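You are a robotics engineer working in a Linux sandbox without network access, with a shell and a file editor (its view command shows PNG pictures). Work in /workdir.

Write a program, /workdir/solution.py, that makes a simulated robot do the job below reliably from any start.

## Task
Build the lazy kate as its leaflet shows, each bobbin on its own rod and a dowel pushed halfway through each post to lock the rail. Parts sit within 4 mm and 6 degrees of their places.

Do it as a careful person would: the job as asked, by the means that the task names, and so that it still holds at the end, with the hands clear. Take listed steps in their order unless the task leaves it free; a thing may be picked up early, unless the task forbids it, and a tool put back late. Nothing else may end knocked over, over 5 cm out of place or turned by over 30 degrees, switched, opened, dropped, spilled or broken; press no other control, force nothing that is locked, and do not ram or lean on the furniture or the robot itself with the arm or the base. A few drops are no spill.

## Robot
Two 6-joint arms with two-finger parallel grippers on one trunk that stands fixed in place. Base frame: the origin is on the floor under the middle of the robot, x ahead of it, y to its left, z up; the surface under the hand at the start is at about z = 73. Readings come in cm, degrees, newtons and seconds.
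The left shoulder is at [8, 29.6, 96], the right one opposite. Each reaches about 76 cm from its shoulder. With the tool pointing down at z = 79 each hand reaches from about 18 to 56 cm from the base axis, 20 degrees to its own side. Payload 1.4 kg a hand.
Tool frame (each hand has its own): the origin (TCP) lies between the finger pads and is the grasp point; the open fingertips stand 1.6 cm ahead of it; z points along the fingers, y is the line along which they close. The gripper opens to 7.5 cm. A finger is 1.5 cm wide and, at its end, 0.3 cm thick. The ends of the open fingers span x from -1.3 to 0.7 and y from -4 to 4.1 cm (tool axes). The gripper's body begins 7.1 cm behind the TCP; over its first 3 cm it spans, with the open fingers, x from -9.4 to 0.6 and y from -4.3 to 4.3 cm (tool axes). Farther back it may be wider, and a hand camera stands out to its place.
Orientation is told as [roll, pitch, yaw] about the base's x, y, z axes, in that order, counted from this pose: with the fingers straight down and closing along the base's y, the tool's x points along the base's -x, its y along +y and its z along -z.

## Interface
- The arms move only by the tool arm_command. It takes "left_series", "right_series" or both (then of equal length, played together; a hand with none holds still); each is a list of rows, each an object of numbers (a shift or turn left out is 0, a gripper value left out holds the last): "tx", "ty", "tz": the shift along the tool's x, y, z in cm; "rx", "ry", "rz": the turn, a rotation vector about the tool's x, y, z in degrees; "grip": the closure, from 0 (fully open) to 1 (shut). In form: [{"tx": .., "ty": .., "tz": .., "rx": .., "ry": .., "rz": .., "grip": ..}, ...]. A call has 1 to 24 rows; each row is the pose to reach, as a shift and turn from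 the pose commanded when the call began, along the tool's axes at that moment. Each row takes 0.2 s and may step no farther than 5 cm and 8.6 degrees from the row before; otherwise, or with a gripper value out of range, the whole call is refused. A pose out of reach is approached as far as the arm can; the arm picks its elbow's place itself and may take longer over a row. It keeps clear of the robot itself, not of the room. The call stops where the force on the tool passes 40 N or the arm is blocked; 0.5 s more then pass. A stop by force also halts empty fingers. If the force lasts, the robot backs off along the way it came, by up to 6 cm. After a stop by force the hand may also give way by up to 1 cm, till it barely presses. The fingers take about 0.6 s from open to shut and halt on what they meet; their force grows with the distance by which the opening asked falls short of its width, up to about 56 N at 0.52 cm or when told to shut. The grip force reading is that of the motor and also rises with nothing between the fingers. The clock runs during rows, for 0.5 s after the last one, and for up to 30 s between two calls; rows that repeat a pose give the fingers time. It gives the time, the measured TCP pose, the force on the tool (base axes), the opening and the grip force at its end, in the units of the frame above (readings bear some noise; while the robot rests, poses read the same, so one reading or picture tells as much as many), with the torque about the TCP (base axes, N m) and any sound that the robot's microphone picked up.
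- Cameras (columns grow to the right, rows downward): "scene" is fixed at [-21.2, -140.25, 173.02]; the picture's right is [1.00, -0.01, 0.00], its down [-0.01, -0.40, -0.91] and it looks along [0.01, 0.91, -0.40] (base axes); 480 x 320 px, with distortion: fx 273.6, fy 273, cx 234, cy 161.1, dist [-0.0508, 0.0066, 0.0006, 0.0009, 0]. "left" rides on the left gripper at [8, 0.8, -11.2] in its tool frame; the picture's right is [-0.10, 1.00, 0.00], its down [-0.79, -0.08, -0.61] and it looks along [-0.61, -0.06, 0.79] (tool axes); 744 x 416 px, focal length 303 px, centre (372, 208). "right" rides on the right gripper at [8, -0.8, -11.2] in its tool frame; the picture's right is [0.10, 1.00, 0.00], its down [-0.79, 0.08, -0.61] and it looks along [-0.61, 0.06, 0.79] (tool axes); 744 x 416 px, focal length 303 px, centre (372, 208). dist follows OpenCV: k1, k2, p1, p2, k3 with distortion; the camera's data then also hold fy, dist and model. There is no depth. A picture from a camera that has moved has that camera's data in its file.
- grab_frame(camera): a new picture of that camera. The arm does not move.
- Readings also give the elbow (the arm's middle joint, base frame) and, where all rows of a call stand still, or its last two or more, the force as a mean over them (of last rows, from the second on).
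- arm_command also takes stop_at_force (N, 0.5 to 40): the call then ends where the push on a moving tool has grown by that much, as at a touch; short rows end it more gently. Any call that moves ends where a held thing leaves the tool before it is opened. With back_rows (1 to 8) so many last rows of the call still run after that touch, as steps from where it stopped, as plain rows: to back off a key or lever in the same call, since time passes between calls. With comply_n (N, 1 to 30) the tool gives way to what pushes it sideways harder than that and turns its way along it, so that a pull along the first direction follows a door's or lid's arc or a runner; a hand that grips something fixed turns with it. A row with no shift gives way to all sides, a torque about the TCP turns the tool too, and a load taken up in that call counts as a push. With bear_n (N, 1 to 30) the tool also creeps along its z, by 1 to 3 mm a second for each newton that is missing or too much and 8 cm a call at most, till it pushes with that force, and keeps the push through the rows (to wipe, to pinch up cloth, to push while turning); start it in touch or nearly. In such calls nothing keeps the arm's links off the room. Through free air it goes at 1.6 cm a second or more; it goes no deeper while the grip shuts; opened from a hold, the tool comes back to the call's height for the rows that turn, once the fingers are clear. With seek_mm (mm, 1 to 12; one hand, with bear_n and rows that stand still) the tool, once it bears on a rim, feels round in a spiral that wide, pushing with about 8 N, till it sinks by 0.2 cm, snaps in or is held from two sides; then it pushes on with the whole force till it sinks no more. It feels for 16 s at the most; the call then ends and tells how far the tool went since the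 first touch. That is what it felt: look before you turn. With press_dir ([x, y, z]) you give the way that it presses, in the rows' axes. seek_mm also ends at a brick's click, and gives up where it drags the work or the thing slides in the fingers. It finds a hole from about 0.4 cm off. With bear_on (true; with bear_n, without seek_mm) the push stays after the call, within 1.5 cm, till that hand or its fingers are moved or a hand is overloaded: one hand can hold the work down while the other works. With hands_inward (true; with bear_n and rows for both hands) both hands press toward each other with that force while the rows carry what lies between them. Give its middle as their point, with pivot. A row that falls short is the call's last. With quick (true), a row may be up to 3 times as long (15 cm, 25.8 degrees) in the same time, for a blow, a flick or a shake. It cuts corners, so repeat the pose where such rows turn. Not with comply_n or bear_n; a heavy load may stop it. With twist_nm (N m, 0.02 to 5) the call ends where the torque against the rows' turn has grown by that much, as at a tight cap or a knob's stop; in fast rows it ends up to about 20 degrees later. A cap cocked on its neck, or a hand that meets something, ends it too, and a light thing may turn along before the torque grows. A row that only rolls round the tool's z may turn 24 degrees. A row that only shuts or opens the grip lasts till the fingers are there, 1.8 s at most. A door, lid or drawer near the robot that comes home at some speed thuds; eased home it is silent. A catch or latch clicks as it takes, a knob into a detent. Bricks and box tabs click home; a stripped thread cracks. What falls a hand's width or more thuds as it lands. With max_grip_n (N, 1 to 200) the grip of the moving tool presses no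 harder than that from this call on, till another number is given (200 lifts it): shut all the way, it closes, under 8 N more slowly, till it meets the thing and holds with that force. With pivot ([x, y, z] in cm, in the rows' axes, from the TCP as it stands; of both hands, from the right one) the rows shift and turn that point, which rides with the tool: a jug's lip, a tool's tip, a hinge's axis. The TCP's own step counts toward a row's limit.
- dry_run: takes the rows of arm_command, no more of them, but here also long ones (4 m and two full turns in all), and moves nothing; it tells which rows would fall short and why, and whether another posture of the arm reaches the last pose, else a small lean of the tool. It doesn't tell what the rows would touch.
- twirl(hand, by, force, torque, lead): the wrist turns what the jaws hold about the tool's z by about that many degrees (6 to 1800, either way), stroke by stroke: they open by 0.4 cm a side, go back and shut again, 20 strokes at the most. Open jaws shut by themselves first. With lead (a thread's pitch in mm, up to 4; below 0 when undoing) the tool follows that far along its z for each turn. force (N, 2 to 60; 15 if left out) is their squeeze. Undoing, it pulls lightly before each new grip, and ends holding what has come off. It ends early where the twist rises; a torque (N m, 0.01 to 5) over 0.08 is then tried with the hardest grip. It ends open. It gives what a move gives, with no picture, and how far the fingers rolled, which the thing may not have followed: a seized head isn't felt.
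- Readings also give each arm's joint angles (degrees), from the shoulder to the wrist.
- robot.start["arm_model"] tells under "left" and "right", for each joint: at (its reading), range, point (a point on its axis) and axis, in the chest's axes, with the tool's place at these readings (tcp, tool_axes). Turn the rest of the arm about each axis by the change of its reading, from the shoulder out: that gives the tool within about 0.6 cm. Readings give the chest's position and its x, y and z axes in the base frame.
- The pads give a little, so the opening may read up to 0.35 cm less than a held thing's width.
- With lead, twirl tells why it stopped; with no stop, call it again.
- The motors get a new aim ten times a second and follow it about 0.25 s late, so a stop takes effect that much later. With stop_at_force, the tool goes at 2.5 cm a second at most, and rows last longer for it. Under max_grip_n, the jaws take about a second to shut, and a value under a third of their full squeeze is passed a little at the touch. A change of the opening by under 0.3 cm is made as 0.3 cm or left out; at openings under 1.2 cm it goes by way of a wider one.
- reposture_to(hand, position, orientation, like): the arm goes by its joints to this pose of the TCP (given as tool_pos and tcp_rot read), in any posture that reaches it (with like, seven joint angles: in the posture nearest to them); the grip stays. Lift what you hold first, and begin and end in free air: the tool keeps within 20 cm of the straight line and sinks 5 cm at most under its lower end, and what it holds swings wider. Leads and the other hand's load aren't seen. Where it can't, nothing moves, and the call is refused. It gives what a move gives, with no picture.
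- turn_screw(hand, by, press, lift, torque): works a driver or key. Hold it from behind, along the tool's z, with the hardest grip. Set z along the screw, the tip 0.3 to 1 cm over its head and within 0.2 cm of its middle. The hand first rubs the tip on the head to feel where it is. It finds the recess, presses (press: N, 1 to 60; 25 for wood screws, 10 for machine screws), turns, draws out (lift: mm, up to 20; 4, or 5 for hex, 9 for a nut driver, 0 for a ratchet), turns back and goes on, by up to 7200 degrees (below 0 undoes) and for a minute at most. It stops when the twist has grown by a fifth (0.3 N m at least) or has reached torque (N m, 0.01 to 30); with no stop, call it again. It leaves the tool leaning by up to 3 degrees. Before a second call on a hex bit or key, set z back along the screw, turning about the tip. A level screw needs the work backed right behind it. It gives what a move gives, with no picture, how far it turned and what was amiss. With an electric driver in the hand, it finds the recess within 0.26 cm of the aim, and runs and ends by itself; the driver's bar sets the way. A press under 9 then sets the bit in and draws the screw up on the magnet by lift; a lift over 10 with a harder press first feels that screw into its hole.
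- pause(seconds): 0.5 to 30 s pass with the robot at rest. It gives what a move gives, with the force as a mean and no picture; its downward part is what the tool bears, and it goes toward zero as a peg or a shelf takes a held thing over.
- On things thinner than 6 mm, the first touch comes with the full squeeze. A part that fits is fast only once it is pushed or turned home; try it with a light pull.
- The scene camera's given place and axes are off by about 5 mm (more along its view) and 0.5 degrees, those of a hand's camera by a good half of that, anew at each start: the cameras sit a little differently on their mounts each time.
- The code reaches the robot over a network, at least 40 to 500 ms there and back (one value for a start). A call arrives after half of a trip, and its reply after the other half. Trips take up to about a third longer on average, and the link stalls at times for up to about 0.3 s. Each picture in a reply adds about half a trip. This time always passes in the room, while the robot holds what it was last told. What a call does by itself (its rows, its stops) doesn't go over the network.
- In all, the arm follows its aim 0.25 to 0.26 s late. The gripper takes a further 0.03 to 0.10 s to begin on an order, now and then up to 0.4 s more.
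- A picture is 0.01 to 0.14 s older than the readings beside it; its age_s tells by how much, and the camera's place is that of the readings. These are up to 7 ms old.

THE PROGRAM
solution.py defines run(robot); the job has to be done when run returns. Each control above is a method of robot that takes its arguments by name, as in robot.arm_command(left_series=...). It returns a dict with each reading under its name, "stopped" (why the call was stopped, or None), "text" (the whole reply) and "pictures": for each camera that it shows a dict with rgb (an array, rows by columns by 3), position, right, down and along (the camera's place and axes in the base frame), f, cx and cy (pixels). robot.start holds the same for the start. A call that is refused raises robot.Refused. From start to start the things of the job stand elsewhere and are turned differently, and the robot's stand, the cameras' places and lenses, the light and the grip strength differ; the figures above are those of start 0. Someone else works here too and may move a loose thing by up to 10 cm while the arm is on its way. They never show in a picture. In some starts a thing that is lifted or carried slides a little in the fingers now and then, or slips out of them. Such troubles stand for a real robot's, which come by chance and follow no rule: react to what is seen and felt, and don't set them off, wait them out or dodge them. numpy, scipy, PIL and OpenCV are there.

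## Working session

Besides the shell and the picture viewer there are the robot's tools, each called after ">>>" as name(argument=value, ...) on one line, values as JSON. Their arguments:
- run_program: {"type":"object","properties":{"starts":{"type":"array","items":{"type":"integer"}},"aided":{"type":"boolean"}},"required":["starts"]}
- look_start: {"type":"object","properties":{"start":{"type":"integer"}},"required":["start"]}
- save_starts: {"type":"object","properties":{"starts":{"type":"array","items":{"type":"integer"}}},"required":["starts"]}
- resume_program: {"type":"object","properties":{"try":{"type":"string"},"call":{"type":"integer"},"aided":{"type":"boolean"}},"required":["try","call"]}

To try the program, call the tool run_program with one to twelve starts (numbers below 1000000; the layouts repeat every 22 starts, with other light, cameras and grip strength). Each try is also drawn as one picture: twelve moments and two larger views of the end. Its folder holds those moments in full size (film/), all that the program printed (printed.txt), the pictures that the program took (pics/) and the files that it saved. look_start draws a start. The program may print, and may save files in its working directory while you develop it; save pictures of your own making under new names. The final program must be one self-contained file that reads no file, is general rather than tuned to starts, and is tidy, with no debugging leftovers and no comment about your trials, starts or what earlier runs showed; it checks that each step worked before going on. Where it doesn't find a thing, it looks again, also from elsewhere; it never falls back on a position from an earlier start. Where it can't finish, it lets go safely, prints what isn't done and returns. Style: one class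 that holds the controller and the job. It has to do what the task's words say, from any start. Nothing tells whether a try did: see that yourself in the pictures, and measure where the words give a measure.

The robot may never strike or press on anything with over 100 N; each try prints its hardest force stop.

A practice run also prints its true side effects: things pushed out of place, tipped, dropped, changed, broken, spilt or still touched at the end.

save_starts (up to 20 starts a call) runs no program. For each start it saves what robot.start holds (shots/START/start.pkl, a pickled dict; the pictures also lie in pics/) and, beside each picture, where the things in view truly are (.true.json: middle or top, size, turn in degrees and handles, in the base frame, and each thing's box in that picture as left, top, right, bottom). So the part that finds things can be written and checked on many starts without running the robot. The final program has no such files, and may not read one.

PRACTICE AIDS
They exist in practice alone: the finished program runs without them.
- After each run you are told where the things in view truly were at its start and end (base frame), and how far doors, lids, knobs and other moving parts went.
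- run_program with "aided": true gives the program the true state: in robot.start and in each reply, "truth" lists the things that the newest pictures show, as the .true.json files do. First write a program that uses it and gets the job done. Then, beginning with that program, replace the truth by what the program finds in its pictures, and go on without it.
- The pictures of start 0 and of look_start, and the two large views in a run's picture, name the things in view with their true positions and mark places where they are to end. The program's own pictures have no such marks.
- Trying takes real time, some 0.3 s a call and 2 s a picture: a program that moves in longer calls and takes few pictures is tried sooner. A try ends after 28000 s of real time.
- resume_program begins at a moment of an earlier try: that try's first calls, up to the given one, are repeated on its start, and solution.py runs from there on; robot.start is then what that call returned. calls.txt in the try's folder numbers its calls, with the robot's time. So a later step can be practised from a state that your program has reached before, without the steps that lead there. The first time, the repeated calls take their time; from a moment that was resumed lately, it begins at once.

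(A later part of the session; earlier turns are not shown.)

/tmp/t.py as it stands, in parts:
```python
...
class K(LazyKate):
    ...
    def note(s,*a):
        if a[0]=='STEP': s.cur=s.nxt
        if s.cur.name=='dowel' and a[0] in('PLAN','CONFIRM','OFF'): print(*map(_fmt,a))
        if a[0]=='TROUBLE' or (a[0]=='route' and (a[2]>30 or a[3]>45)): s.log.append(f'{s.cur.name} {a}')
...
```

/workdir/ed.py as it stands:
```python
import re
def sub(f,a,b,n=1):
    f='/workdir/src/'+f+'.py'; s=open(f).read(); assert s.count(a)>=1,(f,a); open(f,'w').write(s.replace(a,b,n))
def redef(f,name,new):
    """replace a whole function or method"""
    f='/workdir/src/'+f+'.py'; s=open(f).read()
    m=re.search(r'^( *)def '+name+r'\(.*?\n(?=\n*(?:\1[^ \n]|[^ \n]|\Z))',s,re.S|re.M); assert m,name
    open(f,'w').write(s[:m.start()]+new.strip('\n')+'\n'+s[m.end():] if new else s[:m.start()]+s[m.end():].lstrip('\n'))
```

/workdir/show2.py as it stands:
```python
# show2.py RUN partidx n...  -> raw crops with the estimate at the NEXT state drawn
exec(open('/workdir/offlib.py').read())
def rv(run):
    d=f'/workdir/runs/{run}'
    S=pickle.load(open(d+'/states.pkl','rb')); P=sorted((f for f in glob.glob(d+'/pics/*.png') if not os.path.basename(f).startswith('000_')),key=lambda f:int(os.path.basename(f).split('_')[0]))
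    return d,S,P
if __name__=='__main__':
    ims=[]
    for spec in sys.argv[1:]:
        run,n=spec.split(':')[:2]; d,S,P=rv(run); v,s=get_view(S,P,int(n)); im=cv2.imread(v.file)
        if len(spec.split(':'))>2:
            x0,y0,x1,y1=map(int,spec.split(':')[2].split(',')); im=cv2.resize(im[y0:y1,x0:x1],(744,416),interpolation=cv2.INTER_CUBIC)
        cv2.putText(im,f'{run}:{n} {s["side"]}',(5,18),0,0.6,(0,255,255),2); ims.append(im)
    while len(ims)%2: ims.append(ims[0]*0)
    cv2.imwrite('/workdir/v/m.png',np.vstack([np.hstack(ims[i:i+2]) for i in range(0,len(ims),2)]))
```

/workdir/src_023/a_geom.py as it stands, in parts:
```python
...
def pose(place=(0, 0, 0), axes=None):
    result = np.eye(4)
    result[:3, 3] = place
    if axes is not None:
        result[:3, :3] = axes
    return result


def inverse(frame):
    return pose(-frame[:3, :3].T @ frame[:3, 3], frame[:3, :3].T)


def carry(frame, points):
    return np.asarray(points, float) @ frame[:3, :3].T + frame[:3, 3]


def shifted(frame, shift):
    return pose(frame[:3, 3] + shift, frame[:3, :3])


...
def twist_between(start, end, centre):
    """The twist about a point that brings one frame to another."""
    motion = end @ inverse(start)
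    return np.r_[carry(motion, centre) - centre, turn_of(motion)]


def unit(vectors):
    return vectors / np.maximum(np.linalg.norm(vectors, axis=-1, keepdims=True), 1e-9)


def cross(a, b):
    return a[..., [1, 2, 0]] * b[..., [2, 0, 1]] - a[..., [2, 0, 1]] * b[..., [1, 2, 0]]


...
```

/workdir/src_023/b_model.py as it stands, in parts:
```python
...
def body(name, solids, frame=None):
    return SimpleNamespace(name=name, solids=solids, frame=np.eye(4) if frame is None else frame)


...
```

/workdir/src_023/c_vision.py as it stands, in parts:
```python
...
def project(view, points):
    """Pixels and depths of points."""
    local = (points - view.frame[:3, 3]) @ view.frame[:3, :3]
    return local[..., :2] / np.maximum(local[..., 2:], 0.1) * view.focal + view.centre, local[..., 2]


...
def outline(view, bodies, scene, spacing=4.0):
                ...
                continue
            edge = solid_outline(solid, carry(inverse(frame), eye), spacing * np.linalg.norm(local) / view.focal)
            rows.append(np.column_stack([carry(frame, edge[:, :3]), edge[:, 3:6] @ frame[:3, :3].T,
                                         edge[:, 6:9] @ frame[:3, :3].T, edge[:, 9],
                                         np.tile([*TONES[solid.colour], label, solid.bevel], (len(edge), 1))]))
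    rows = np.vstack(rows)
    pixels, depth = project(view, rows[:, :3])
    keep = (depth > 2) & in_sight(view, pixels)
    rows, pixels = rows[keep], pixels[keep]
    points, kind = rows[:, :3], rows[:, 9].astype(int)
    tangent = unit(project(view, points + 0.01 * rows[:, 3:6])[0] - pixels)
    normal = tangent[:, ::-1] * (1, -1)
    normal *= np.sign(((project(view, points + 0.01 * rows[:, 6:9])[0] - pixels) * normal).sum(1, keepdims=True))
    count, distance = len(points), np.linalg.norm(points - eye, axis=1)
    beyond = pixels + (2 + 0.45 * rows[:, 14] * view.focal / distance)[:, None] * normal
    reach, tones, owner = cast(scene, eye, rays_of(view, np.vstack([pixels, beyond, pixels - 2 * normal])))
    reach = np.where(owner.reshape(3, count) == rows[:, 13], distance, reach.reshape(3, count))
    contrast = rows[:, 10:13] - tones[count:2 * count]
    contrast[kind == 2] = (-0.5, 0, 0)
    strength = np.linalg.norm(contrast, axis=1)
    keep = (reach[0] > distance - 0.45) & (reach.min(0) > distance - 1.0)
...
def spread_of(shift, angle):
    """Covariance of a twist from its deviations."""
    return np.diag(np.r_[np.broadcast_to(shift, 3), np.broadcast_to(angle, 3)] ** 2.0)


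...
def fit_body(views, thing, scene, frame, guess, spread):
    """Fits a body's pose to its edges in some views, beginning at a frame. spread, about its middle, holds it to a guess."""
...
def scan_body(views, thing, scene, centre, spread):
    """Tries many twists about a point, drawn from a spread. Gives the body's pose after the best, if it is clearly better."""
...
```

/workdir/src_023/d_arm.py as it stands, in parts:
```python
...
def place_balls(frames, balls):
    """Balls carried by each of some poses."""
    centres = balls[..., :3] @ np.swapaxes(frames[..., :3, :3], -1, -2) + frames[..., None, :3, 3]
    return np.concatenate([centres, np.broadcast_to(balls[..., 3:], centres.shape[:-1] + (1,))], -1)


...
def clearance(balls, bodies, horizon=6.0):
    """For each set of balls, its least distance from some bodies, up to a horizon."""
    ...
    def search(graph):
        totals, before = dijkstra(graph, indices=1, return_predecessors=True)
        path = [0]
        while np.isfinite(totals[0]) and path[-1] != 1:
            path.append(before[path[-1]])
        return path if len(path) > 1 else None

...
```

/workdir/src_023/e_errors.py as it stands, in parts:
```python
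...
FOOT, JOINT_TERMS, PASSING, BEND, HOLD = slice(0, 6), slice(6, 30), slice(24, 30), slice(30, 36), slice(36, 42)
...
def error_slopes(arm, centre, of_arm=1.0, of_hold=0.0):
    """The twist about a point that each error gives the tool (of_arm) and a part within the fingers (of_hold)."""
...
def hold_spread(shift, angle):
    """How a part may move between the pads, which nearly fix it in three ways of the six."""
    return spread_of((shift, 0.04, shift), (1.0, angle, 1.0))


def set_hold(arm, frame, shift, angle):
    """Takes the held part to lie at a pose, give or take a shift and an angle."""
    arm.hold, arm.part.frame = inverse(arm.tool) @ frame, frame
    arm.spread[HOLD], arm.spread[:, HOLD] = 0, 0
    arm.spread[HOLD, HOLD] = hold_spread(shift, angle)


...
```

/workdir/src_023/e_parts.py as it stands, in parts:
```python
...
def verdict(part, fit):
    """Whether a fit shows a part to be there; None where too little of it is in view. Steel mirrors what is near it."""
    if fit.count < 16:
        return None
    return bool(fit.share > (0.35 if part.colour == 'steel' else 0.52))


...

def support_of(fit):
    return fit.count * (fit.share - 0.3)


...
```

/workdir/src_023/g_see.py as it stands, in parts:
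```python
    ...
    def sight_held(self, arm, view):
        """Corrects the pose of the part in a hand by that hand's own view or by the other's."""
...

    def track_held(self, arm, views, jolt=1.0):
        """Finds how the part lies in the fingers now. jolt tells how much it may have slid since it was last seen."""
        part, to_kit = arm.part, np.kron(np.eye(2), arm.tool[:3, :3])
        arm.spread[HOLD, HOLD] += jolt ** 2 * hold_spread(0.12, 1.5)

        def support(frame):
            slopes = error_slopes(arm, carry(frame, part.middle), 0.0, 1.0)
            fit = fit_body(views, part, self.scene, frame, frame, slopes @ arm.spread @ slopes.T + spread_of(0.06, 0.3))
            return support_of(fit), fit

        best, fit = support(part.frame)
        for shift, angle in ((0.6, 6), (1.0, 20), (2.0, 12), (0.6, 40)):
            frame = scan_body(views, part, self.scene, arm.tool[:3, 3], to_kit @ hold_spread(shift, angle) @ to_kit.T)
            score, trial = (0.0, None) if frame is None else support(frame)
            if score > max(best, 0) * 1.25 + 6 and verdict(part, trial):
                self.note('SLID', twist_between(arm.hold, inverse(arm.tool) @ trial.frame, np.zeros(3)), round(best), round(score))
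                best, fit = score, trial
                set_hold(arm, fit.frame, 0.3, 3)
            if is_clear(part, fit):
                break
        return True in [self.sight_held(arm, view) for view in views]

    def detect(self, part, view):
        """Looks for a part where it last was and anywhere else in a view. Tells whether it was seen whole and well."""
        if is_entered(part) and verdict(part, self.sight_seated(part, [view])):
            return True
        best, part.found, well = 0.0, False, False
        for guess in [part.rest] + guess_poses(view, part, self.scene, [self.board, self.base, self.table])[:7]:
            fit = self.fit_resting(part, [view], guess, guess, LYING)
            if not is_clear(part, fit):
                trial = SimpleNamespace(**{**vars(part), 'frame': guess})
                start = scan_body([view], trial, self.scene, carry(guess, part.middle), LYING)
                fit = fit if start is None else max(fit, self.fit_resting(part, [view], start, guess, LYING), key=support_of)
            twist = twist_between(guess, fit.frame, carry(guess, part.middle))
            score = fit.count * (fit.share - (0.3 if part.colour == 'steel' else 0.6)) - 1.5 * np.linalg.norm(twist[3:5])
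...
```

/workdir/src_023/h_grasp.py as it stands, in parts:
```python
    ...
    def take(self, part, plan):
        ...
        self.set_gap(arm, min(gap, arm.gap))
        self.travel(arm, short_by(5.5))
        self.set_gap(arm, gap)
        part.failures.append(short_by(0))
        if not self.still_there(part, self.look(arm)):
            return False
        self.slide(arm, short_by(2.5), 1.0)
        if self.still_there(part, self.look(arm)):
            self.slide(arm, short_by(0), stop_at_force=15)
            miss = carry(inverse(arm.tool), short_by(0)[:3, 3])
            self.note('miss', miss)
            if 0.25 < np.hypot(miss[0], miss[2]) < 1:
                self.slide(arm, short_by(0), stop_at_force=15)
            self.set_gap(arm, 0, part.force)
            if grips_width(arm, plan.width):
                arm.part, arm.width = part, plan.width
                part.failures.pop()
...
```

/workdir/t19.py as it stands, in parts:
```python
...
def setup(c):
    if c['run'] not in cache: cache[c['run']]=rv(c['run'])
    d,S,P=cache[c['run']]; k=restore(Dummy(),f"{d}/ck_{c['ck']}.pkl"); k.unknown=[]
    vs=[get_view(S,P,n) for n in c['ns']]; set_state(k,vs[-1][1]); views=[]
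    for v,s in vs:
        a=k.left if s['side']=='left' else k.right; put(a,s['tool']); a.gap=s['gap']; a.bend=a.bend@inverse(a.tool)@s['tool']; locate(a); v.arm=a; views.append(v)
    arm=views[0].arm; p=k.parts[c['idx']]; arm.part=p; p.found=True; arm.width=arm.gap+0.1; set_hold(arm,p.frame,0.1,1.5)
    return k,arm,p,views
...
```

```bash
cd /workdir && python - <<'E'
exec(open('/workdir/ed.py').read())
sub('c_vision',"""    rows, pixels = rows[keep], pixels[keep]
    points, kind = rows[:, :3], rows[:, 9].astype(int)
    tangent = unit(project(view, points + 0.01 * rows[:, 3:6])[0] - pixels)
    normal = tangent[:, ::-1] * (1, -1)
""","""    facing = np.linalg.norm(cross(rows[:, 3:6], unit(rows[:, :3] - eye)), axis=1)
    keep &= np.diff(np.floor(np.cumsum(np.minimum(1.3 * facing, 1))), prepend=0) > 0
    rows, pixels = rows[keep], pixels[keep]
    points, kind = rows[:, :3], rows[:, 9].astype(int)
    normal = unit(project(view, points + 0.01 * rows[:, 3:6])[0] - pixels)[:, ::-1] * (1, -1)
""")
E
cat > t20.py <<'E'
import os; os.environ['LIB']='1'
exec(open('/workdir/t19.py').read())
np.set_printoptions(precision=0,linewidth=250)
sel=[c for c in cases if re.search(rx,c['name']+str(len(c['ns']))) and (c['err'] or 0)<0.3]
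for c in sel[::max(1,len(sel)//stride)]:
    k,arm,p,views=setup(c); k.track_held(arm,views); f=p.frame; R=[]
    t0=time.process_time()
    for o in np.arange(-2.4,2.5,0.4):
        g=f@pose(o*Z); slopes=error_slopes(arm,carry(g,p.middle),0.,1.)
        fit=fit_body(views,p,k.scene,g,g,slopes@arm.spread@slopes.T+spread_of(0.06,0.3)); R.append((fit.count,fit.share))
    R=np.array(R); b=0.55*R[:,1].max(); sc=R[:,0]*(R[:,1]-b)
    print(c['run'][-7:],c['ns'],int(R[6,0]),round(R[6,1],2),sc-sc[6],'%.2f'%(time.process_time()-t0))
E
python t20.py 14 rod2; python t20.py 8 rod1; python t20.py 8 guide;  python t20.py 8 post
```

```text
_start1 [93, 94] 98 0.63 [-14. -11. -12. -12. -13. -11.   0.  -9.  -7.  -7.  -6.  -9. -10.] 0.56
_start1 [159, 160] 63 0.62 [ 2.  1.  1. -1. -1. -2.  0. -1. -1. -2.  1.  0. -1.] 0.53
start11 [157, 158] 98 0.63 [ -4.  -3.  -5.  -5.  -1.  -0.   0.  -1.   0.  -0.  -6.  -8. -12.] 0.54
start12 [151, 152] 86 0.56 [ 4.  3. -0. -3. -1. -2.  0. -0.  2.  4.  6.  0. -3.] 0.53
start15 [144, 145] 76 0.38 [-4. -2. -4. -3. -4. -1.  0.  0.  0. -1. -1. -4. -4.] 0.62
start17 [128, 129] 102 0.46 [-2. -6. -3.  3.  1.  3.  0.  4.  5.  6. 11. 10.  8.] 0.61
_start3 [148, 149] 58 0.38 [ 3.  2.  3.  1.  2.  1.  0. -0.  2.  3.  2. -2.  4.] 0.57
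_start4 [94, 95] 98 0.51 [-6. -7. -3. -3. -4. -3.  0.  2.  2. -1.  3.  5.  5.] 0.65
_start5 [96, 97] 99 0.73 [-15.  -8. -11.  -9.  -7.  -5.   0.  -4.  -5. -11. -12. -14. -14.] 0.60
_start5 [168, 169] 59 0.53 [ 0.  1.  0.  1. -1. -1.  0.  0. -1.  2.  0.  0.  1.] 0.60
_start6 [182, 183] 100 0.7 [-14. -14.  -8. -11. -12.  -7.   0.  -1.  -5.  -5.  -8. -12. -16.] 0.54
_start7 [134, 135] 64 0.48 [ 1. -0. -0. -2. -1. -1.  0. -2. -0.  1. -1. -3. -2.] 0.55
_start8 [136, 137] 101 0.57 [ -6.  -8.  -7.  -7.  -7. -11.   0.  -5.  -6.  -6.  -5.  -6.  -9.] 0.56
_start9 [116, 117] 97 0.62 [-12. -17. -10. -14. -12. -11.   0.  -6.  -7. -10. -16. -14. -19.] 0.62
_start9 [182, 183] 94 0.67 [-13. -11.  -8.  -4.  -7.  -5.   0.  -7.  -3.  -8. -11. -14. -17.] 0.55
_start1 [88] 58 0.91 [ -4.  -5.  -6. -10. -10.  -6.   0.  -3.  -5.  -8. -10. -11. -14.] 0.31
start11 [123] 56 1.0 [ -6.  -5.  -6.  -8.  -5.  -6.   0.  -7.  -9. -11. -12. -14. -16.] 0.30
start12 [145] 56 0.95 [ -6.  -7.  -7.  -9.  -6.  -4.   0.  -7. -10. -11. -13. -14. -16.] 0.32
start17 [93] 61 0.7 [-11.  -9.  -7. -10. -11.  -8.   0. -11. -12. -13. -13. -10. -13.] 0.28
_start3 [162] 60 1.0 [-12. -11. -10. -11.  -9.  -8.   0.  -9. -11. -13. -15. -16. -18.] 0.29
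_start4 [147] 60 0.93 [ -8.  -9.  -9. -10. -10. -10.   0.  -8.  -9. -10. -12. -15. -17.] 0.27
_start6 [117] 60 0.78 [-10.  -8.  -7.  -6.  -8.  -3.   0. -10. -12. -13. -16. -16. -16.] 0.41
_start7 [121] 60 1.0 [ -8.  -7.  -7.  -6.  -6.  -7.   0.  -9. -11. -13. -15. -17. -18.] 0.28
_start8 [169] 60 0.95 [ -6.  -6.  -6.  -6.  -5.  -4.   0. -10. -11. -11. -12. -13. -15.] 0.36
start12 [618] 66 0.89 [-32. -27. -26. -29. -23. -16.   0. -15. -26. -34. -40. -43. -44.] 0.41
start12 [627, 628] 89 0.69 [-33. -30. -30. -28. -23. -16.   0. -17. -24. -32. -31. -40. -43.] 0.73
start12 [633, 634] 61 0.52 [ -7.  -5.  -7.  -8.  -8.  -6.   0.  -8. -13. -15. -12. -22. -26.] 0.73
_start3 [735, 736] 89 0.53 [-19. -19. -10. -17. -12.  -8.   0. -14. -20. -25. -20. -24. -33.] 0.75
_start3 [741, 742] 84 0.52 [-19. -16. -18. -13.  -8.  -2.   0.  -9. -18. -22. -14. -25. -25.] 0.71
_start3 [747, 748] 65 0.48 [ -6.  -6.  -5.  -7.  -6.  -4.   0. -12. -12. -18. -14. -20. -22.] 0.72
_start6 [617, 618] 89 0.64 [-25. -18. -23. -16. -18.  -5.   0.  -9. -21. -27. -29. -29. -41.] 0.75
_start6 [623, 624] 57 0.65 [ -7.  -5.  -8.  -6.  -8.  -3.   0.  -5. -12. -20. -12. -26. -27.] 0.72
_start1 [33] 106 0.9 [-36. -33. -24. -17. -11.  -9.   0. -12. -19. -25. -30. -35. -37.] 0.49
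start11 [68, 69] 194 0.88 [-45. -41. -35. -23. -22. -15.   0. -16. -20. -29. -38. -41. -43.] 0.90
start15 [52, 53] 129 0.94 [-45. -40. -35. -20. -18. -10.   0.  -6. -23. -31. -43. -44. -46.] 0.85
_start3 [31] 137 0.88 [-30. -23. -21. -18. -12.  -8.   0.  -8. -11. -22. -28. -31. -34.] 0.56
_start4 [40, 41] 188 0.89 [-32. -26. -19. -14.  -9. -19.   0. -19. -14. -20. -34. -39. -44.] 0.92
_start6 [54, 55] 218 0.86 [-59. -52. -39. -27. -16. -13.   0.   6. -15. -15. -20. -31. -28.] 0.84
_start7 [41, 42] 166 0.89 [-38. -35. -25. -14.  -8.  -9.   0.  -5. -10. -16. -25. -32. -39.] 0.87
_start8 [82, 83] 178 0.89 [-36. -29. -26. -24. -11.  -5.   0.  -9.  -4. -25. -33. -35. -40.] 1.02
```

```bash
cd /workdir && python - <<'E'
import os,sys; os.environ['LIB']='1'; sys.argv=['','1']
exec(open('/workdir/t19.py').read())
ims=[]
for run,n in (('023_start17',129),('023_start4',95),('023_start3',149),('023_start12',152),('023_start15',145),('023_start1',94)):
    c=next(c for c in cases if c['run']==run and c['ns'][-1]==n); k,arm,p,views=setup(c); k.track_held(arm,views)
    row=[]
    for v in views:
        px=project(v,carry(p.frame,2*Z))[0]; x0=int(np.clip(px[0]-50,0,644)); y0=int(np.clip(px[1]-65,0,286))
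        im=cv2.resize(cv2.imread(v.file)[y0:y0+130,x0:x0+100],None,fx=3.7,fy=3.7,interpolation=cv2.INTER_CUBIC)
        f=(project(v,carry(p.frame,0*Z))[0]-(x0,y0)+0.5)*3.7; cv2.line(im,(int(f[0]-60),int(f[1])),(int(f[0]-40),int(f[1])),(0,255,0),1)
        row.append(im)
    ims.append(np.hstack(row))
cv2.imwrite('v/m.png',np.vstack([np.hstack(ims[i:i+2]) for i in (0,2,4)]))
E
```

```text
(no output)
```

View /workdir/v/m.png

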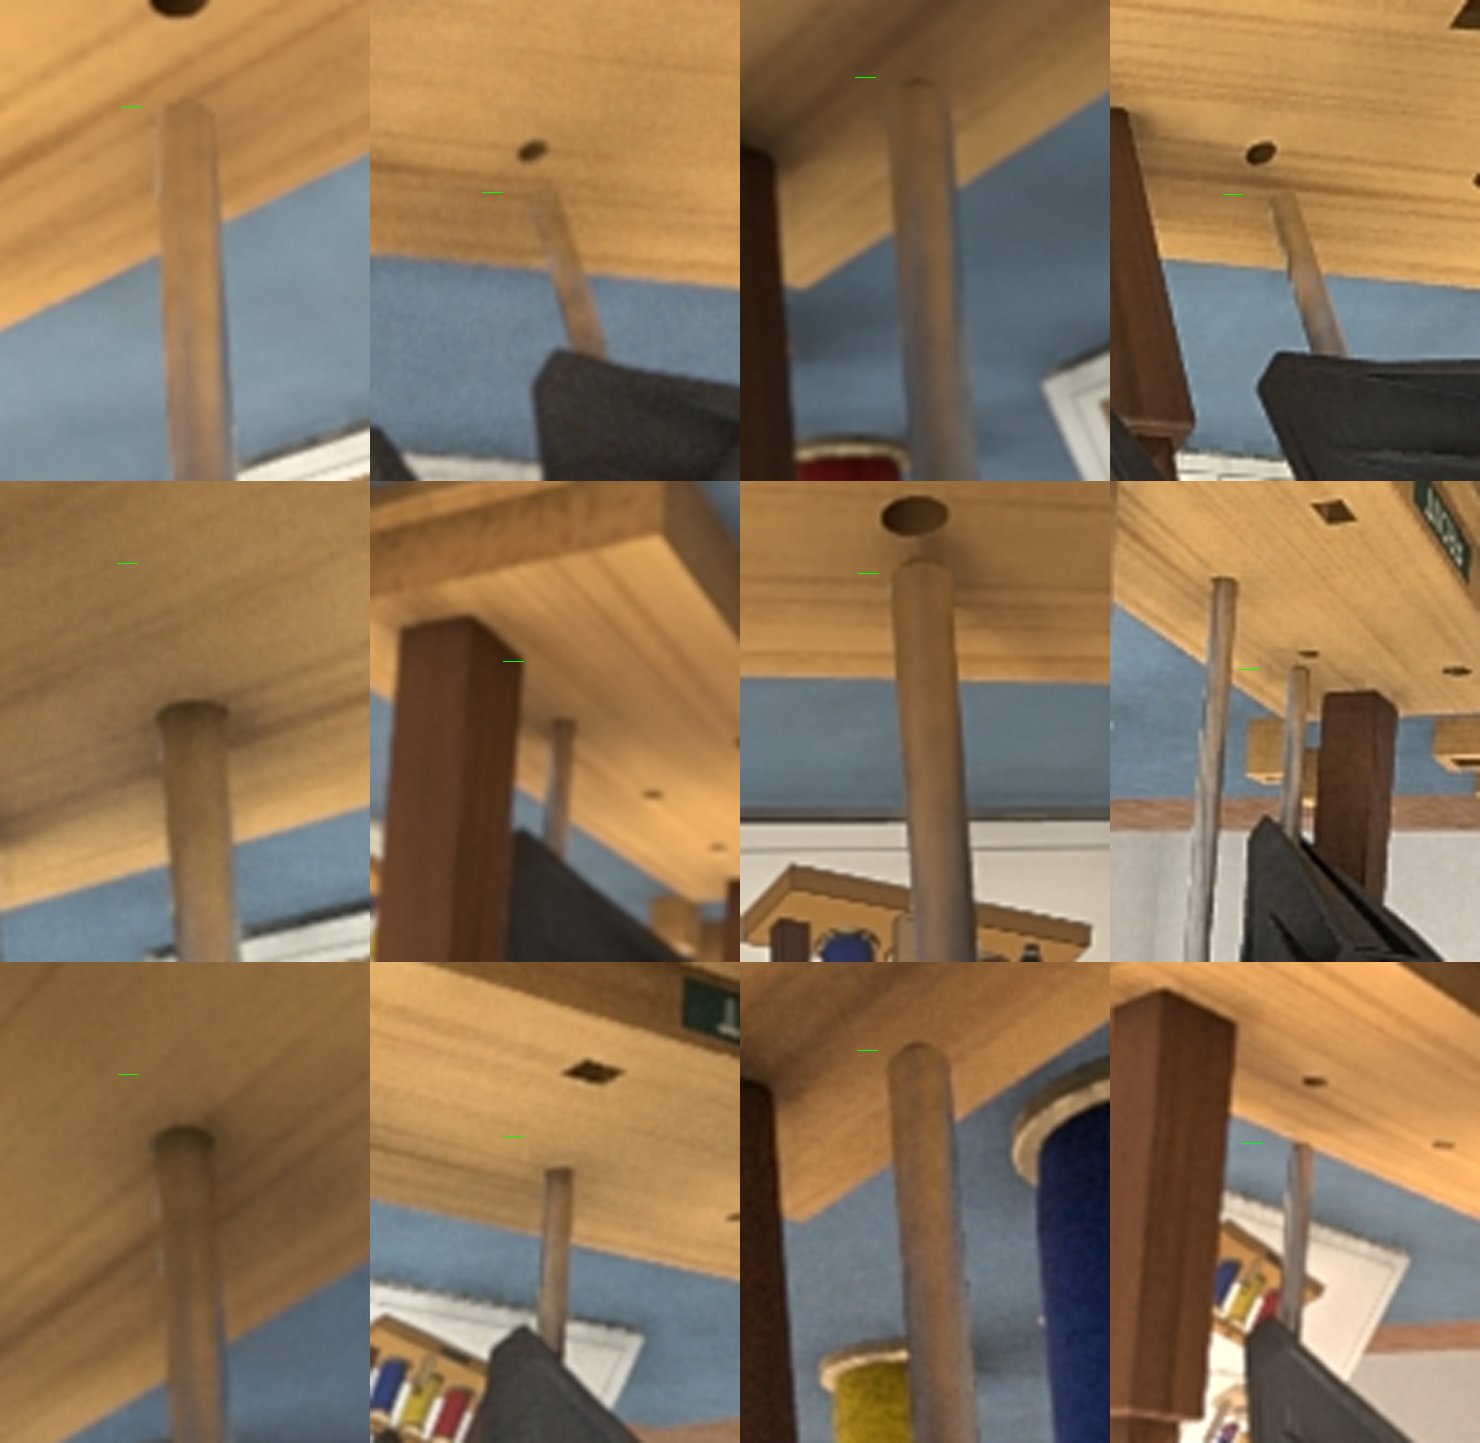

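```bash
cd /workdir && python - <<'E'
exec(open('/workdir/ed.py').read())
redef('g_see','track_held','''
    def track_held(self, arm, views, jolt=1.0):
        """Finds how the part lies in the fingers now. It may have sunk or swung in them; jolt tells how much it was shaken."""
        part, to_kit, across = arm.part, np.kron(np.eye(2), arm.tool[:3, :3]), arm.tool[:3, 1]
        arm.spread[HOLD, HOLD] += jolt ** 2 * hold_spread(0.12, 1.5)
        last, down = part.frame, across * across[2] - Z

        def fitted(frame):
            slopes = error_slopes(arm, carry(frame, part.middle), 0.0, 1.0)
            return fit_body(views, part, self.scene, frame, frame, slopes @ arm.spread @ slopes.T + spread_of(0.06, 0.3))

        def worth(fit):
            twist = twist_between(last, fit.frame, arm.tool[:3, 3])
            pinched_at = place_balls(arm.tool, np.array([(0, 0, 0, 0.9), (0, 0, 1, 0.6)]))
            if not verdict(part, fit) or clearance(pinched_at, [body('', part.solids, fit.frame)]) > 0 or twist[2] > 1:
                return -np.inf
            return evidence(part, fit) - np.linalg.norm(twist[3:]) / 6 - np.linalg.norm(twist[:3] - down * max(twist[:3] @ down, 0)) * 4

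        kept = best = fitted(last)
        for spreads, sinkings in ((((0.6, 6), (1.0, 20), (2.0, 12), (0.6, 40)), np.arange(0.4, 3.3, 0.4)), (((0.5, 5),), (-0.3, 0.3))):
            starts = [scan_body(views, part, self.scene, arm.tool[:3, 3], to_kit @ hold_spread(*spread) @ to_kit.T) for spread in spreads]
            starts += [shifted(part.frame, down * sinking) for sinking in sinkings]
            best = max([best] + [fitted(start) for start in starts if start is not None], key=worth)
            if worth(best) < evidence(part, kept) + 3 + 0.025 * kept.count:
                break
            part.frame = best.frame
        slid = part.frame is not last
        if slid:
            self.note('SLID', twist_between(arm.hold, inverse(arm.tool) @ best.frame, np.zeros(3)), round(evidence(part, kept)), round(worth(best)))
            set_hold(arm, best.frame, 0.3, 3)
        for view in views:
            self.sight_held(arm, view)
        return slid
''')
sub('e_parts','''def support_of(fit):''','''def evidence(part, fit):
    """The edges that a fit found, less what counts against it for those that it missed."""
    return fit.count * (fit.share - (0.2 if part.colour == 'steel' else 0.5))


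def support_of(fit):''')
E
(python t19.py 12 '' 0 > /tmp/a0.txt &  python t19.py 12 '' 1 > /tmp/a1.txt; wait); cat /tmp/a0.txt /tmp/a1.txt | sed 's/array//g' | cut -c1-170 > /tmp/new.txt; grep -c MISS /tmp/new.txt; grep -E "JUMP|MISS|cpu" /tmp/new.txt
```

```text
48
MISS 023_start12 [58] post slide 1.1 -8 left 0.8 [(([ 0.65,  0.01,  1.6 , -0.98, -5.34, -1.02]), (33, 47))]
MISS 023_start12 [145] rod slide 2.2 7 left 0.9 [(([ 2.02,  0.01,  1.34,  0.23,  2.57, -0.21]), (19, 44))]
MISS 023_start12 [511] dowel slide 0.8 4 left 1.3 []
MISS 023_start12 [630, 631] guide slide 2.1 -1 left 2.1 []
JUMP 023_start15 [70] post [('SLID', ([ 0.18, -0.  ,  0.64, -0.24,  1.54, -0.76]), 38, 46)] 
MISS 023_start15 [105, 106] rod slide 1.3 -0 left 1.3 []
MISS 023_start17 [66] post slide 0.6 -5 left 0.8 []
MISS 023_start3 [139, 140] rod slide 1.4 3 left 1.5 []
MISS 023_start3 [211, 212] rod slide 1.5 6 left 1.6 []
JUMP 023_start3 [479, 480] rail [] 
MISS 023_start3 [479, 480] rail slide 0.7 -7 left 0.7 [(([  0.28,  -0.05,   0.72,   0.29, -10.03,  -0.14]), (-113, 89))]
MISS 023_start3 [581] dowel slide 0.5 -7 left 0.5 []
MISS 023_start3 [611] dowel slide 0.7 -4 left 0.9 []
MISS 023_start3 [660] dowel slide 0.4 2 left 0.6 []
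MISS 023_start3 [744, 745] guide slide 2.2 -1 left 2.2 []
MISS 023_start4 [55] post slide 2.0 -5 left 0.8 [(([ 1.12,  0.03,  2.4 , -0.67, -2.47, -0.76]), (22, 45))]
MISS 023_start5 [99, 100] rod slide 1.6 -5 left 1.7 []
MISS 023_start5 [471] dowel slide 0.8 -6 left 0.8 []
MISS 023_start5 [518] dowel slide 0.4 4 left 0.9 []
MISS 023_start6 [178] rod slide 1.4 -8 left 1.0 [(([ 0.99, -0.  ,  0.92, -0.12, -0.8 ,  0.17]), (31, 41))]
MISS 023_start6 [485] dowel slide 0.8 6 left 1.4 []
MISS 023_start6 [527] dowel slide 0.4 -6 left 0.7 []
MISS 023_start6 [559] dowel slide 0.5 -5 left 0.5 []
MISS 023_start7 [59] post slide 1.0 -5 left 0.9 [(([ 0.65,  0.01,  1.62, -0.  , -2.81, -0.01]), (32, 50))]
MISS 023_start7 [98, 99] rod slide 2.3 7 left 2.4 []
MISS 023_start7 [279] yellow bobbin slide 1.8 5 left 1.6 []
MISS 023_start8 [66] post slide 1.8 2 left 0.5 [(([ 1.1 , -0.02,  1.81,  0.38,  0.18,  0.7 ]), (22, 40))]
MISS 023_start8 [107, 108] rod slide 1.4 -4 left 1.5 []
MISS 023_start8 [179, 180] rod slide 2.0 6 left 2.0 []
MISS 023_start9 [63] post slide 0.9 -7 left 0.9 [(([ 0.57,  0.03,  1.45, -1.16, -3.23, -1.17]), (36, 46))]
MISS 023_start9 [164, 165] rod slide 2.0 4 left 1.9 []
cpu 181.825410888
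MISS 023_start1 [61] post slide 1.6 7 left 0.7 [(([ 1.26, -0.02,  1.8 ,  0.4 ,  5.98,  0.75]), (24, 41))]
MISS 023_start11 [150] rod slide 1.8 6 left 0.9 [(([ 1.72, -0.01,  1.34,  0.24,  0.19, -0.22]), (24, 47))]
JUMP 023_start12 [423, 424] rail [] 
MISS 023_start12 [423, 424] rail slide 0.4 4 left 0.7 [(([ 0.28,  0.08,  0.  ,  0.15,  6.02, -0.4 ]), (-84, 112))]
MISS 023_start12 [535] dowel slide 0.6 7 left 0.9 []
MISS 023_start15 [77, 78] post slide 1.3 4 left 0.6 [(([ 0.96, -0.  ,  1.5 , -0.1 ,  4.09,  0.06]), (20, 61))]
MISS 023_start17 [76, 77] post slide 1.4 7 left 0.8 [(([ 0.42,  0.02,  0.32, -1.15,  7.73, -1.93]), (30, 59))]
MISS 023_start3 [192] rod slide 0.5 -7 left 1.0 []
MISS 023_start3 [716, 717] peg slide 0.4 7 left 0.6 [(([ 0.4 ,  0.08,  0.12,  1.51, 13.71,  0.18]), (-12, 7))]
MISS 023_start3 [741, 742] guide slide 1.3 8 left 1.5 []
MISS 023_start3 [747, 748] guide slide 2.5 7 left 2.6 []
MISS 023_start5 [64] post slide 1.1 0 left 0.8 [(([ 0.97, -0.02,  1.73,  0.3 , -0.34,  0.47]), (32, 43))]
MISS 023_start5 [155] rod slide 1.5 5 left 0.8 [(([ 1.41,  0.  ,  1.1 ,  0.2 ,  0.06, -0.2 ]), (25, 45))]
MISS 023_start5 [440] dowel slide 0.6 5 left 0.8 []
MISS 023_start5 [477, 478] dowel slide 0.7 -1 left 0.8 []
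MISS 023_start6 [125, 126] rod slide 2.3 -6 left 2.1 [(([ 0.12,  0.01,  0.23,  0.72, -7.95,  0.85]), (14, 28))]
MISS 023_start7 [152] rod slide 1.6 -7 left 0.8 [(([ 0.85,  0.  ,  0.9 , -0.15, -1.81,  0.23]), (27, 44))]
MISS 023_start7 [418] dowel slide 0.4 6 left 0.7 []
MISS 023_start7 [464] dowel slide 0.7 4 left 1.2 []
MISS 023_start9 [178] rod slide 2.1 3 left 0.5 [(([ 1.77,  0.01,  1.41,  0.17,  0.22, -0.18]), (22, 45))]
cpu 179.49909251
```

```bash
cd /workdir && sed -n 805,1039p runs/023_start12/notes.txt | grep -E "PLAN|OFF|t=|CONFIRM|SURVEY|sight post" | grep -vE " right n=" | sed -e 's/STOP stopped in row/STOP/; s/(left hand).*//; s/| host est/|/; s/doubt.*//; s/stop_at_force/saf/' | cut -c1-190
```

```text
[355] STEP rail ck_355.pkl t=539.9 cpu=52
[357] sight post True 0.89 19 [-0.02  0.01 -0.   -0.05 -0.21  0.08] 
[357] sight post True 0.82 234 [ 0.02 -0.08 -0.01 -0.03 -0.01  0.38] 
[357] SURVEY 2 [-0.12  0.43  0.  ] est [  1.18 -12.79   8.7 ] true [  1.2 -12.8   8.8] tilt 0
[359] sight post True 0.74 133 [ 0.1  -0.04  0.02  0.17  0.92 -0.64] 
[359] sight post True 0.85 324 [-0.   -0.04 -0.01 -0.04  0.11 -0.32] 
[359] SURVEY 3 [-0.07  0.02  0.  ] est [  1.3  -12.84   8.72] true [  1.2 -12.8   8.8] tilt 0
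[360] sight post True 0.74 249 [ 0.11 -0.04  0.02  0.17  0.97 -0.78] 
[360] sight post True 0.86 415 [-0.   -0.03 -0.01 -0.06  0.08 -0.3 ] 
[360] SURVEY 4 [-0.06  0.01  0.  ] est [  1.31 -12.84   8.72] true [  1.2 -12.8   8.8] tilt 0
[361] sight post True 0.74 364 [ 0.11 -0.04  0.02  0.17  0.99 -0.81] 
[361] sight post True 0.87 506 [-0.   -0.03 -0.01 -0.06  0.06 -0.25] 
[361] SURVEY 5 [-0.05  0.01  0.  ] est [  1.31 -12.84   8.72] true [  1.2 -12.8   8.8] tilt 0
[362] sight post True 0.73 480 [ 0.11 -0.04  0.02  0.17  1.   -0.81] 
[362] sight post True 0.87 597 [-0.   -0.03 -0.01 -0.05  0.03 -0.14] 
[362] SURVEY 6 [-0.05  0.01  0.  ] est [  1.31 -12.84   8.72] true [  1.2 -12.8   8.8] tilt 0
[362] PLAN rail left 7.5 grip [0.   0.5  1.47] toolz [-0.09 -0.49 -0.86] drop 0.0 stop None
[364] t=555.5 left n=1 {'max_grip_n': 200} tool=[-4.24 16.86 15.66] F=[1.1, 0.7, 0.4] gap=4.8 
[365] t=558.4 left n=11  tool=[-13.22   1.93   7.09] F=[-0.2, 0.2, 0.9] gap=4.8 
[367] t=560.1 left n=4  tool=[-12.9    0.77   4.51] F=[2.1, -0.7, -0.2] gap=4.8 
[369] t=562.3 left n=6 {'saf': 15} tool=[-13.08  -0.63   2.42] F=[1.0, 0.2, 2.4] gap=4.8 
[370] t=563.3 left n=2 {'saf': 15} tool=[-13.43  -0.89   2.21] F=[0.4, 0.0, 0.6] gap=4.8 
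[371] t=564.8 left n=1 {'max_grip_n': 200} tool=[-13.36  -0.83   2.18] F=[-1.3, 0.2, 2.2] gap=2.96 
[372] t=566.6 left n=6  tool=[-13.4   -0.79   4.8 ] F=[0.8, -0.2, -2.8] gap=2.96 
[373] PLAN rail left 3.3 grip [-0.03  0.35  1.41] toolz [-0.09 -0.49 -0.87] drop 0.0 stop None
[374] t=570.1 left n=12  tool=[ 1.52  0.07 21.25] F=[2.0, -0.4, 1.9] gap=2.96 
[376] t=576.0 left n=9 {'saf': 15} tool=[ 1.2   0.44 20.03] F=[3.6, -1.6, 1.2] gap=2.96 
[378] OFF height=4.90 aside=0.35 angle=0.73 est [ 0.99  0.04 19.1 ] true [ 1.   0.1 19.1] tilt 0 | [  1.31 -12.86   8.72] true [  1.2 -12.8   8.8] tilt 0 
[379] t=579.2 left n=9 {'saf': 15} tool=[ 1.53  0.43 19.19] F=[0.5, 0.3, 0.5] gap=2.96 
[381] OFF height=4.17 aside=0.06 angle=0.47 est [ 1.39 -0.03 18.37] true [ 1.4  0.  18.4] tilt 1 | [  1.31 -12.86   8.72] true [  1.2 -12.8   8.8] tilt 0 
[382] t=583.4 left n=14 {'saf': 12} tool=[ 1.57 -0.14 17.84] F=[0.5, 0.0, 4.0] gap=2.96 
[384] sight post True 0.67 93 [ 0.19 -0.36  0.01  2.67  1.28 -0.34] scan
[384] sight post True 0.95 66 [ 0.25 -0.22  0.    1.63  1.69  0.41] scan
[384] OFF height=2.89 aside=0.22 angle=2.75 est [ 1.41 -0.64 17.09] true [ 1.4 -0.6 17.1] tilt 3 | [  1.39 -13.16   8.71] true [  1.2 -13.1   8.8] tilt 2 
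[385] t=586.4 left n=12 {'saf': 12} tool=[ 1.47 -0.38 17.55] F=[0.7, 1.4, 2.2] gap=2.96 STOP 6 
[387] sight post True 0.67 93 [ 0.22 -0.36  0.01  2.7   1.39 -0.42] 
[387] sight post True 0.98 60 [ 0.25 -0.27  0.    1.94  1.64  0.51] 
[387] OFF height=2.58 aside=0.20 angle=4.16 est [ 1.45 -0.71 16.78] true [ 1.5 -0.7 16.8] tilt 4 | [  1.42 -13.16   8.71] true [  1.2 -13.1   8.8] tilt 2 
[388] t=589.1 left n=6 {'bear_n': 13} tool=[ 1.48 -0.3  17.33] F=[3.4, 1.4, 13.9] gap=2.96 
[390] sight post True 0.65 93 [ 0.23 -0.36  0.01  2.7   1.5  -0.38] 
[390] sight post True 0.98 59 [ 0.27 -0.28  0.    2.01  1.82  0.52] 
[390] OFF height=2.53 aside=0.22 angle=4.65 est [ 1.45 -0.69 16.73] true [ 1.5 -0.7 16.7] tilt 5 | [  1.43 -13.16   8.71] true [  1.2 -13.1   8.8] tilt 2 
[391] t=592.7 left n=23 {'saf': 12} tool=[ 1.63 -0.44 17.56] F=[0.8, 1.2, 6.6] gap=2.96 STOP 10 
[393] sight post True 0.65 93 [ 0.24 -0.38  0.01  2.79  1.53 -0.43] 
[393] sight post True 0.97 58 [ 0.3  -0.32 -0.    2.29  2.01  0.57] 
[393] OFF height=2.56 aside=0.22 angle=4.54 est [ 1.52 -0.8  16.76] true [ 1.6 -0.7 16.7] tilt 5 | [  1.44 -13.18   8.71] true [  1.3 -13.2   8.9] tilt 3 
[394] t=595.3 left n=6 {'bear_n': 27} tool=[ 1.46 -0.46 17.04] F=[-1.0, 5.5, 23.3] gap=2.96 
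[396] sight post True 0.66 93 [ 0.23 -0.43  0.01  3.23  1.48 -0.42] scan
[396] sight post True 0.96 57 [ 0.34 -0.39 -0.    2.85  2.31  0.61] scan
[396] OFF height=2.54 aside=0.21 angle=4.98 est [ 1.56 -0.93 16.73] true [ 1.6 -0.9 16.7] tilt 5 | [  1.43 -13.23   8.71] true [  1.3 -13.2   8.8] tilt 3 
[397] t=599.8 left n=23 {'saf': 12} tool=[ 1.69 -0.71 17.52] F=[-0.3, 5.1, 12.7] gap=2.96 STOP 15 
[399] sight post True 0.7 93 [ 0.25 -0.44  0.01  3.22  1.54 -0.28] 
[399] sight post True 0.93 56 [ 0.32 -0.44 -0.    3.09  2.2   0.57] 
[399] OFF height=2.54 aside=0.17 angle=4.67 est [ 1.66 -1.01 16.73] true [ 1.6 -1.  16.7] tilt 5 | [  1.45 -13.24   8.71] true [  1.3 -13.2   8.8] tilt 3 
[400] t=601.8 left n=1 {'max_grip_n': 200} tool=[ 1.47 -0.65 16.49] F=[4.6, -0.8, 0.0] gap=3.76 
[401] t=604.0 left n=8  tool=[ 1.38  2.09 20.42] F=[4.6, -1.1, 1.8] gap=3.76 
[403] sight post True 0.74 94 [ 0.16 -0.05  0.    0.2   1.11 -0.47] scan
[403] sight post True 0.93 69 [ 0.05  0.16 -0.01 -1.55 -0.14  0.42] scan
[403] CONFIRM rail True height=1.84 aside=0.27 angle=7.17 est [ 1.37  0.4  16.04] true [ 1.4  0.4 16. ] tilt 7 axial 0.00
[403] PLAN rail left 6.8 grip [0.   0.5  1.47] toolz [ 0.  -0.6 -0.8] drop 0.0 stop None
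[404] t=606.7 left n=4  tool=[ 1.49  4.44 21.17] F=[-1.2, -0.1, -0.9] gap=3.76 
[405] t=607.7 left n=1 {'max_grip_n': 200} tool=[ 1.49  4.44 21.31] F=[-4.3, 0.1, -1.0] gap=4.76 
[407] t=609.7 left n=5  tool=[ 1.4   2.68 18.83] F=[1.7, 1.1, 1.4] gap=4.76 
[409] t=611.8 left n=6 {'saf': 15} tool=[ 1.4   1.05 16.99] F=[0.3, 0.3, 1.1] gap=4.76 
[410] t=612.9 left n=1 {'max_grip_n': 200} tool=[ 1.4   1.02 16.77] F=[5.0, -0.2, 2.7] gap=2.96 
[411] PLAN rail left 3.2 grip [0.03 0.52 1.47] toolz [ 0.02 -0.61 -0.79] drop 0.0 stop None
[413] t=616.6 left n=11 {'saf': 12} tool=[ 1.48  0.29 16.83] F=[3.5, 1.1, 3.3] gap=2.96 STOP 7 
[415] sight post True 0.7 94 [ 0.21 -0.35  0.01  2.53  1.25 -0.41] scan
[415] sight post True 0.86 69 [ 0.14 -0.19 -0.    1.17  0.72  0.84] scan
[415] OFF height=1.89 aside=0.19 angle=7.19 est [ 1.42 -0.31 16.09] true [ 1.5 -0.3 16.1] tilt 7 | [  1.41 -13.15   8.71] true [  1.3 -13.2   8.8] tilt 2 
[416] t=619.3 left n=6 {'bear_n': 13} tool=[ 1.43  0.36 16.65] F=[2.1, 3.7, 12.9] gap=2.96 
[418] sight post True 0.65 93 [ 0.24 -0.29  0.01  2.05  1.54 -0.4 ] 
[418] sight post True 0.87 70 [ 0.13 -0.13 -0.01  0.6   0.55  0.88] scan
[418] OFF height=1.84 aside=0.19 angle=7.28 est [ 1.47 -0.19 16.04] true [ 1.5 -0.2 16. ] tilt 7 | [  1.44 -13.09   8.71] true [  1.3 -13.1   8.8] tilt 2 
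[419] t=622.4 left n=23 {'saf': 12} tool=[ 1.48  0.31 16.89] F=[1.7, 2.3, 4.3] gap=2.96 STOP 8 
[421] sight post True 0.7 94 [ 0.23 -0.38  0.01  2.74  1.37 -0.43] scan
[421] sight post True 0.87 69 [ 0.12 -0.22 -0.01  1.38  0.55  0.86] scan
[421] OFF height=1.92 aside=0.21 angle=7.20 est [ 1.39 -0.36 16.11] true [ 1.4 -0.4 16.1] tilt 7 | [  1.43 -13.18   8.71] true [  1.3 -13.2   8.8] tilt 3 
[422] t=625.1 left n=6 {'bear_n': 27} tool=[ 1.22  0.08 16.36] F=[-0.7, 6.8, 25.2] gap=2.96 
[424] sight post True 0.69 94 [ 0.25 -0.43  0.01  3.15  1.47 -0.58] 
[424] sight post True 0.9 69 [ 0.09 -0.28 -0.01  1.84  0.38  0.86] 
[424] OFF height=1.89 aside=0.16 angle=7.35 est [ 1.44 -0.5  16.08] true [ 1.5 -0.5 16.1] tilt 7 | [  1.45 -13.23   8.71] true [  1.3 -13.2   8.8] tilt 3 
[425] t=630.2 left n=23 {'saf': 12} tool=[ 1.57  0.05 16.78] F=[-0.7, 4.5, 11.8] gap=2.96 STOP 18 
[427] sight post True 0.71 94 [ 0.25 -0.43  0.01  3.13  1.49 -0.55] 
[427] sight post True 0.88 69 [ 0.17 -0.27 -0.01  1.74  0.93  0.74] 
[427] OFF height=1.90 aside=0.18 angle=7.17 est [ 1.47 -0.48 16.1 ] true [ 1.5 -0.5 16.1] tilt 7 | [  1.45 -13.23   8.71] true [  1.3 -13.2   8.8] tilt 3 
[428] t=632.1 left n=1 {'max_grip_n': 200} tool=[ 1.36 -0.04 16.07] F=[0.0, 1.4, 1.5] gap=3.76 
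[429] t=634.4 left n=8  tool=[ 1.29  2.64 19.57] F=[0.2, -0.3, -1.3] gap=3.76 
[431] sight post True 0.61 95 [ 0.16 -0.04  0.01  0.21  0.93 -0.33] scan
[431] sight post True 0.93 68 [ 0.06  0.16 -0.01 -1.52 -0.02  0.41] scan
[431] CONFIRM rail True height=1.84 aside=0.27 angle=7.05 est [ 1.37  0.4  16.04] true [ 1.4  0.4 16. ] tilt 7 axial 0.00
[431] PLAN rail left 6.8 grip [0.   0.5  1.47] toolz [ 0.  -0.6 -0.8] drop 0.0 stop None
[432] t=637.1 left n=4  tool=[ 1.39  4.58 21.3 ] F=[-0.1, -0.5, -2.1] gap=3.76 
[433] t=638.3 left n=1 {'max_grip_n': 200} tool=[ 1.42  4.55 21.51] F=[-4.1, 0.4, -0.7] gap=4.76 
[435] t=640.2 left n=5  tool=[ 1.4   2.72 18.86] F=[-0.3, 0.6, 2.3] gap=4.76 
[437] t=642.4 left n=6 {'saf': 15} tool=[ 1.38  0.84 16.88] F=[-0.4, 0.5, 1.3] gap=4.76 
[438] t=643.9 left n=1 {'max_grip_n': 200} tool=[ 1.44  0.81 16.73] F=[2.3, -0.2, 2.1] gap=2.96 
[439] PLAN rail left 3.2 grip [0.03 0.31 1.4 ] toolz [ 0.01 -0.61 -0.79] drop 0.0 stop None
[441] t=648.0 left n=11 {'saf': 12} tool=[ 1.47  0.18 16.65] F=[3.3, 0.0, 3.2] gap=2.96 STOP 7 
[443] sight post True 0.63 93 [ 0.3  -0.13  0.01  0.76  1.93 -0.45] scan
[443] sight post True 0.9 68 [ 0.16 -0.17 -0.01  0.93  0.76  0.47] scan
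[443] OFF height=1.83 aside=0.14 angle=6.06 est [ 1.45 -0.27 16.03] true [ 1.5 -0.3 16. ] tilt 6 | [  1.5  -12.93   8.71] true [  1.4 -12.9   8.8] tilt 1 
[444] t=650.7 left n=6 {'bear_n': 13} tool=[ 1.29  0.39 15.04] F=[1.1, -0.2, 2.7] gap=2.96 
[446] sight post True 0.73 111 [ 0.1  -0.01  0.02 -0.15  0.32 -0.18] scan
[446] sight post True 0.88 73 [-0.01  0.03 -0.01 -0.71 -0.62  0.15] scan
[446] OFF height=0.19 aside=0.02 angle=0.98 est [ 1.24  0.06 14.4 ] true [ 1.3  0.  14.4] tilt 1 | [  1.3  -12.81   8.72] true [  1.3 -12.9   8.8] tilt 0 
[447] t=656.8 left n=23 {'saf': 12} tool=[ 1.24  0.16 14.86] F=[0.1, 1.6, 6.0] gap=2.96 
[449] sight post True 0.68 117 [ 0.04 -0.12 -0.    0.71 -0.11 -0.28] scan
[449] sight post True 0.86 73 [ 0.01 -0.12 -0.01  0.51 -0.36  0.26] scan
[449] OFF height=0.05 aside=0.08 angle=0.45 est [ 1.23 -0.24 14.24] true [ 1.3 -0.3 14.2] tilt 1 | [  1.24 -12.92   8.7 ] true [  1.3 -13.    8.8] tilt 1 
[450] t=658.7 left n=1 {'max_grip_n': 200} tool=[ 1.23  0.13 14.72] F=[0.3, 0.1, 1.5] gap=3.76 
[451] t=660.9 left n=8  tool=[ 1.13  2.93 18.4 ] F=[-1.1, -0.5, -1.1] gap=3.76 
[453] sight post True 0.63 115 [ 0.05 -0.05  0.02  0.08 -0.02 -0.27] 
[453] sight post True 0.88 73 [ 0.03 -0.07 -0.01  0.1  -0.24  0.2 ] 
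[453] CONFIRM rail True height=0.00 aside=0.04 angle=0.25 est [ 1.27 -0.07 14.21] true [ 1.3 -0.1 14.2] tilt 0 axial 0.01
[453] STEP dowel ck_453.pkl t=660.9 cpu=70
```

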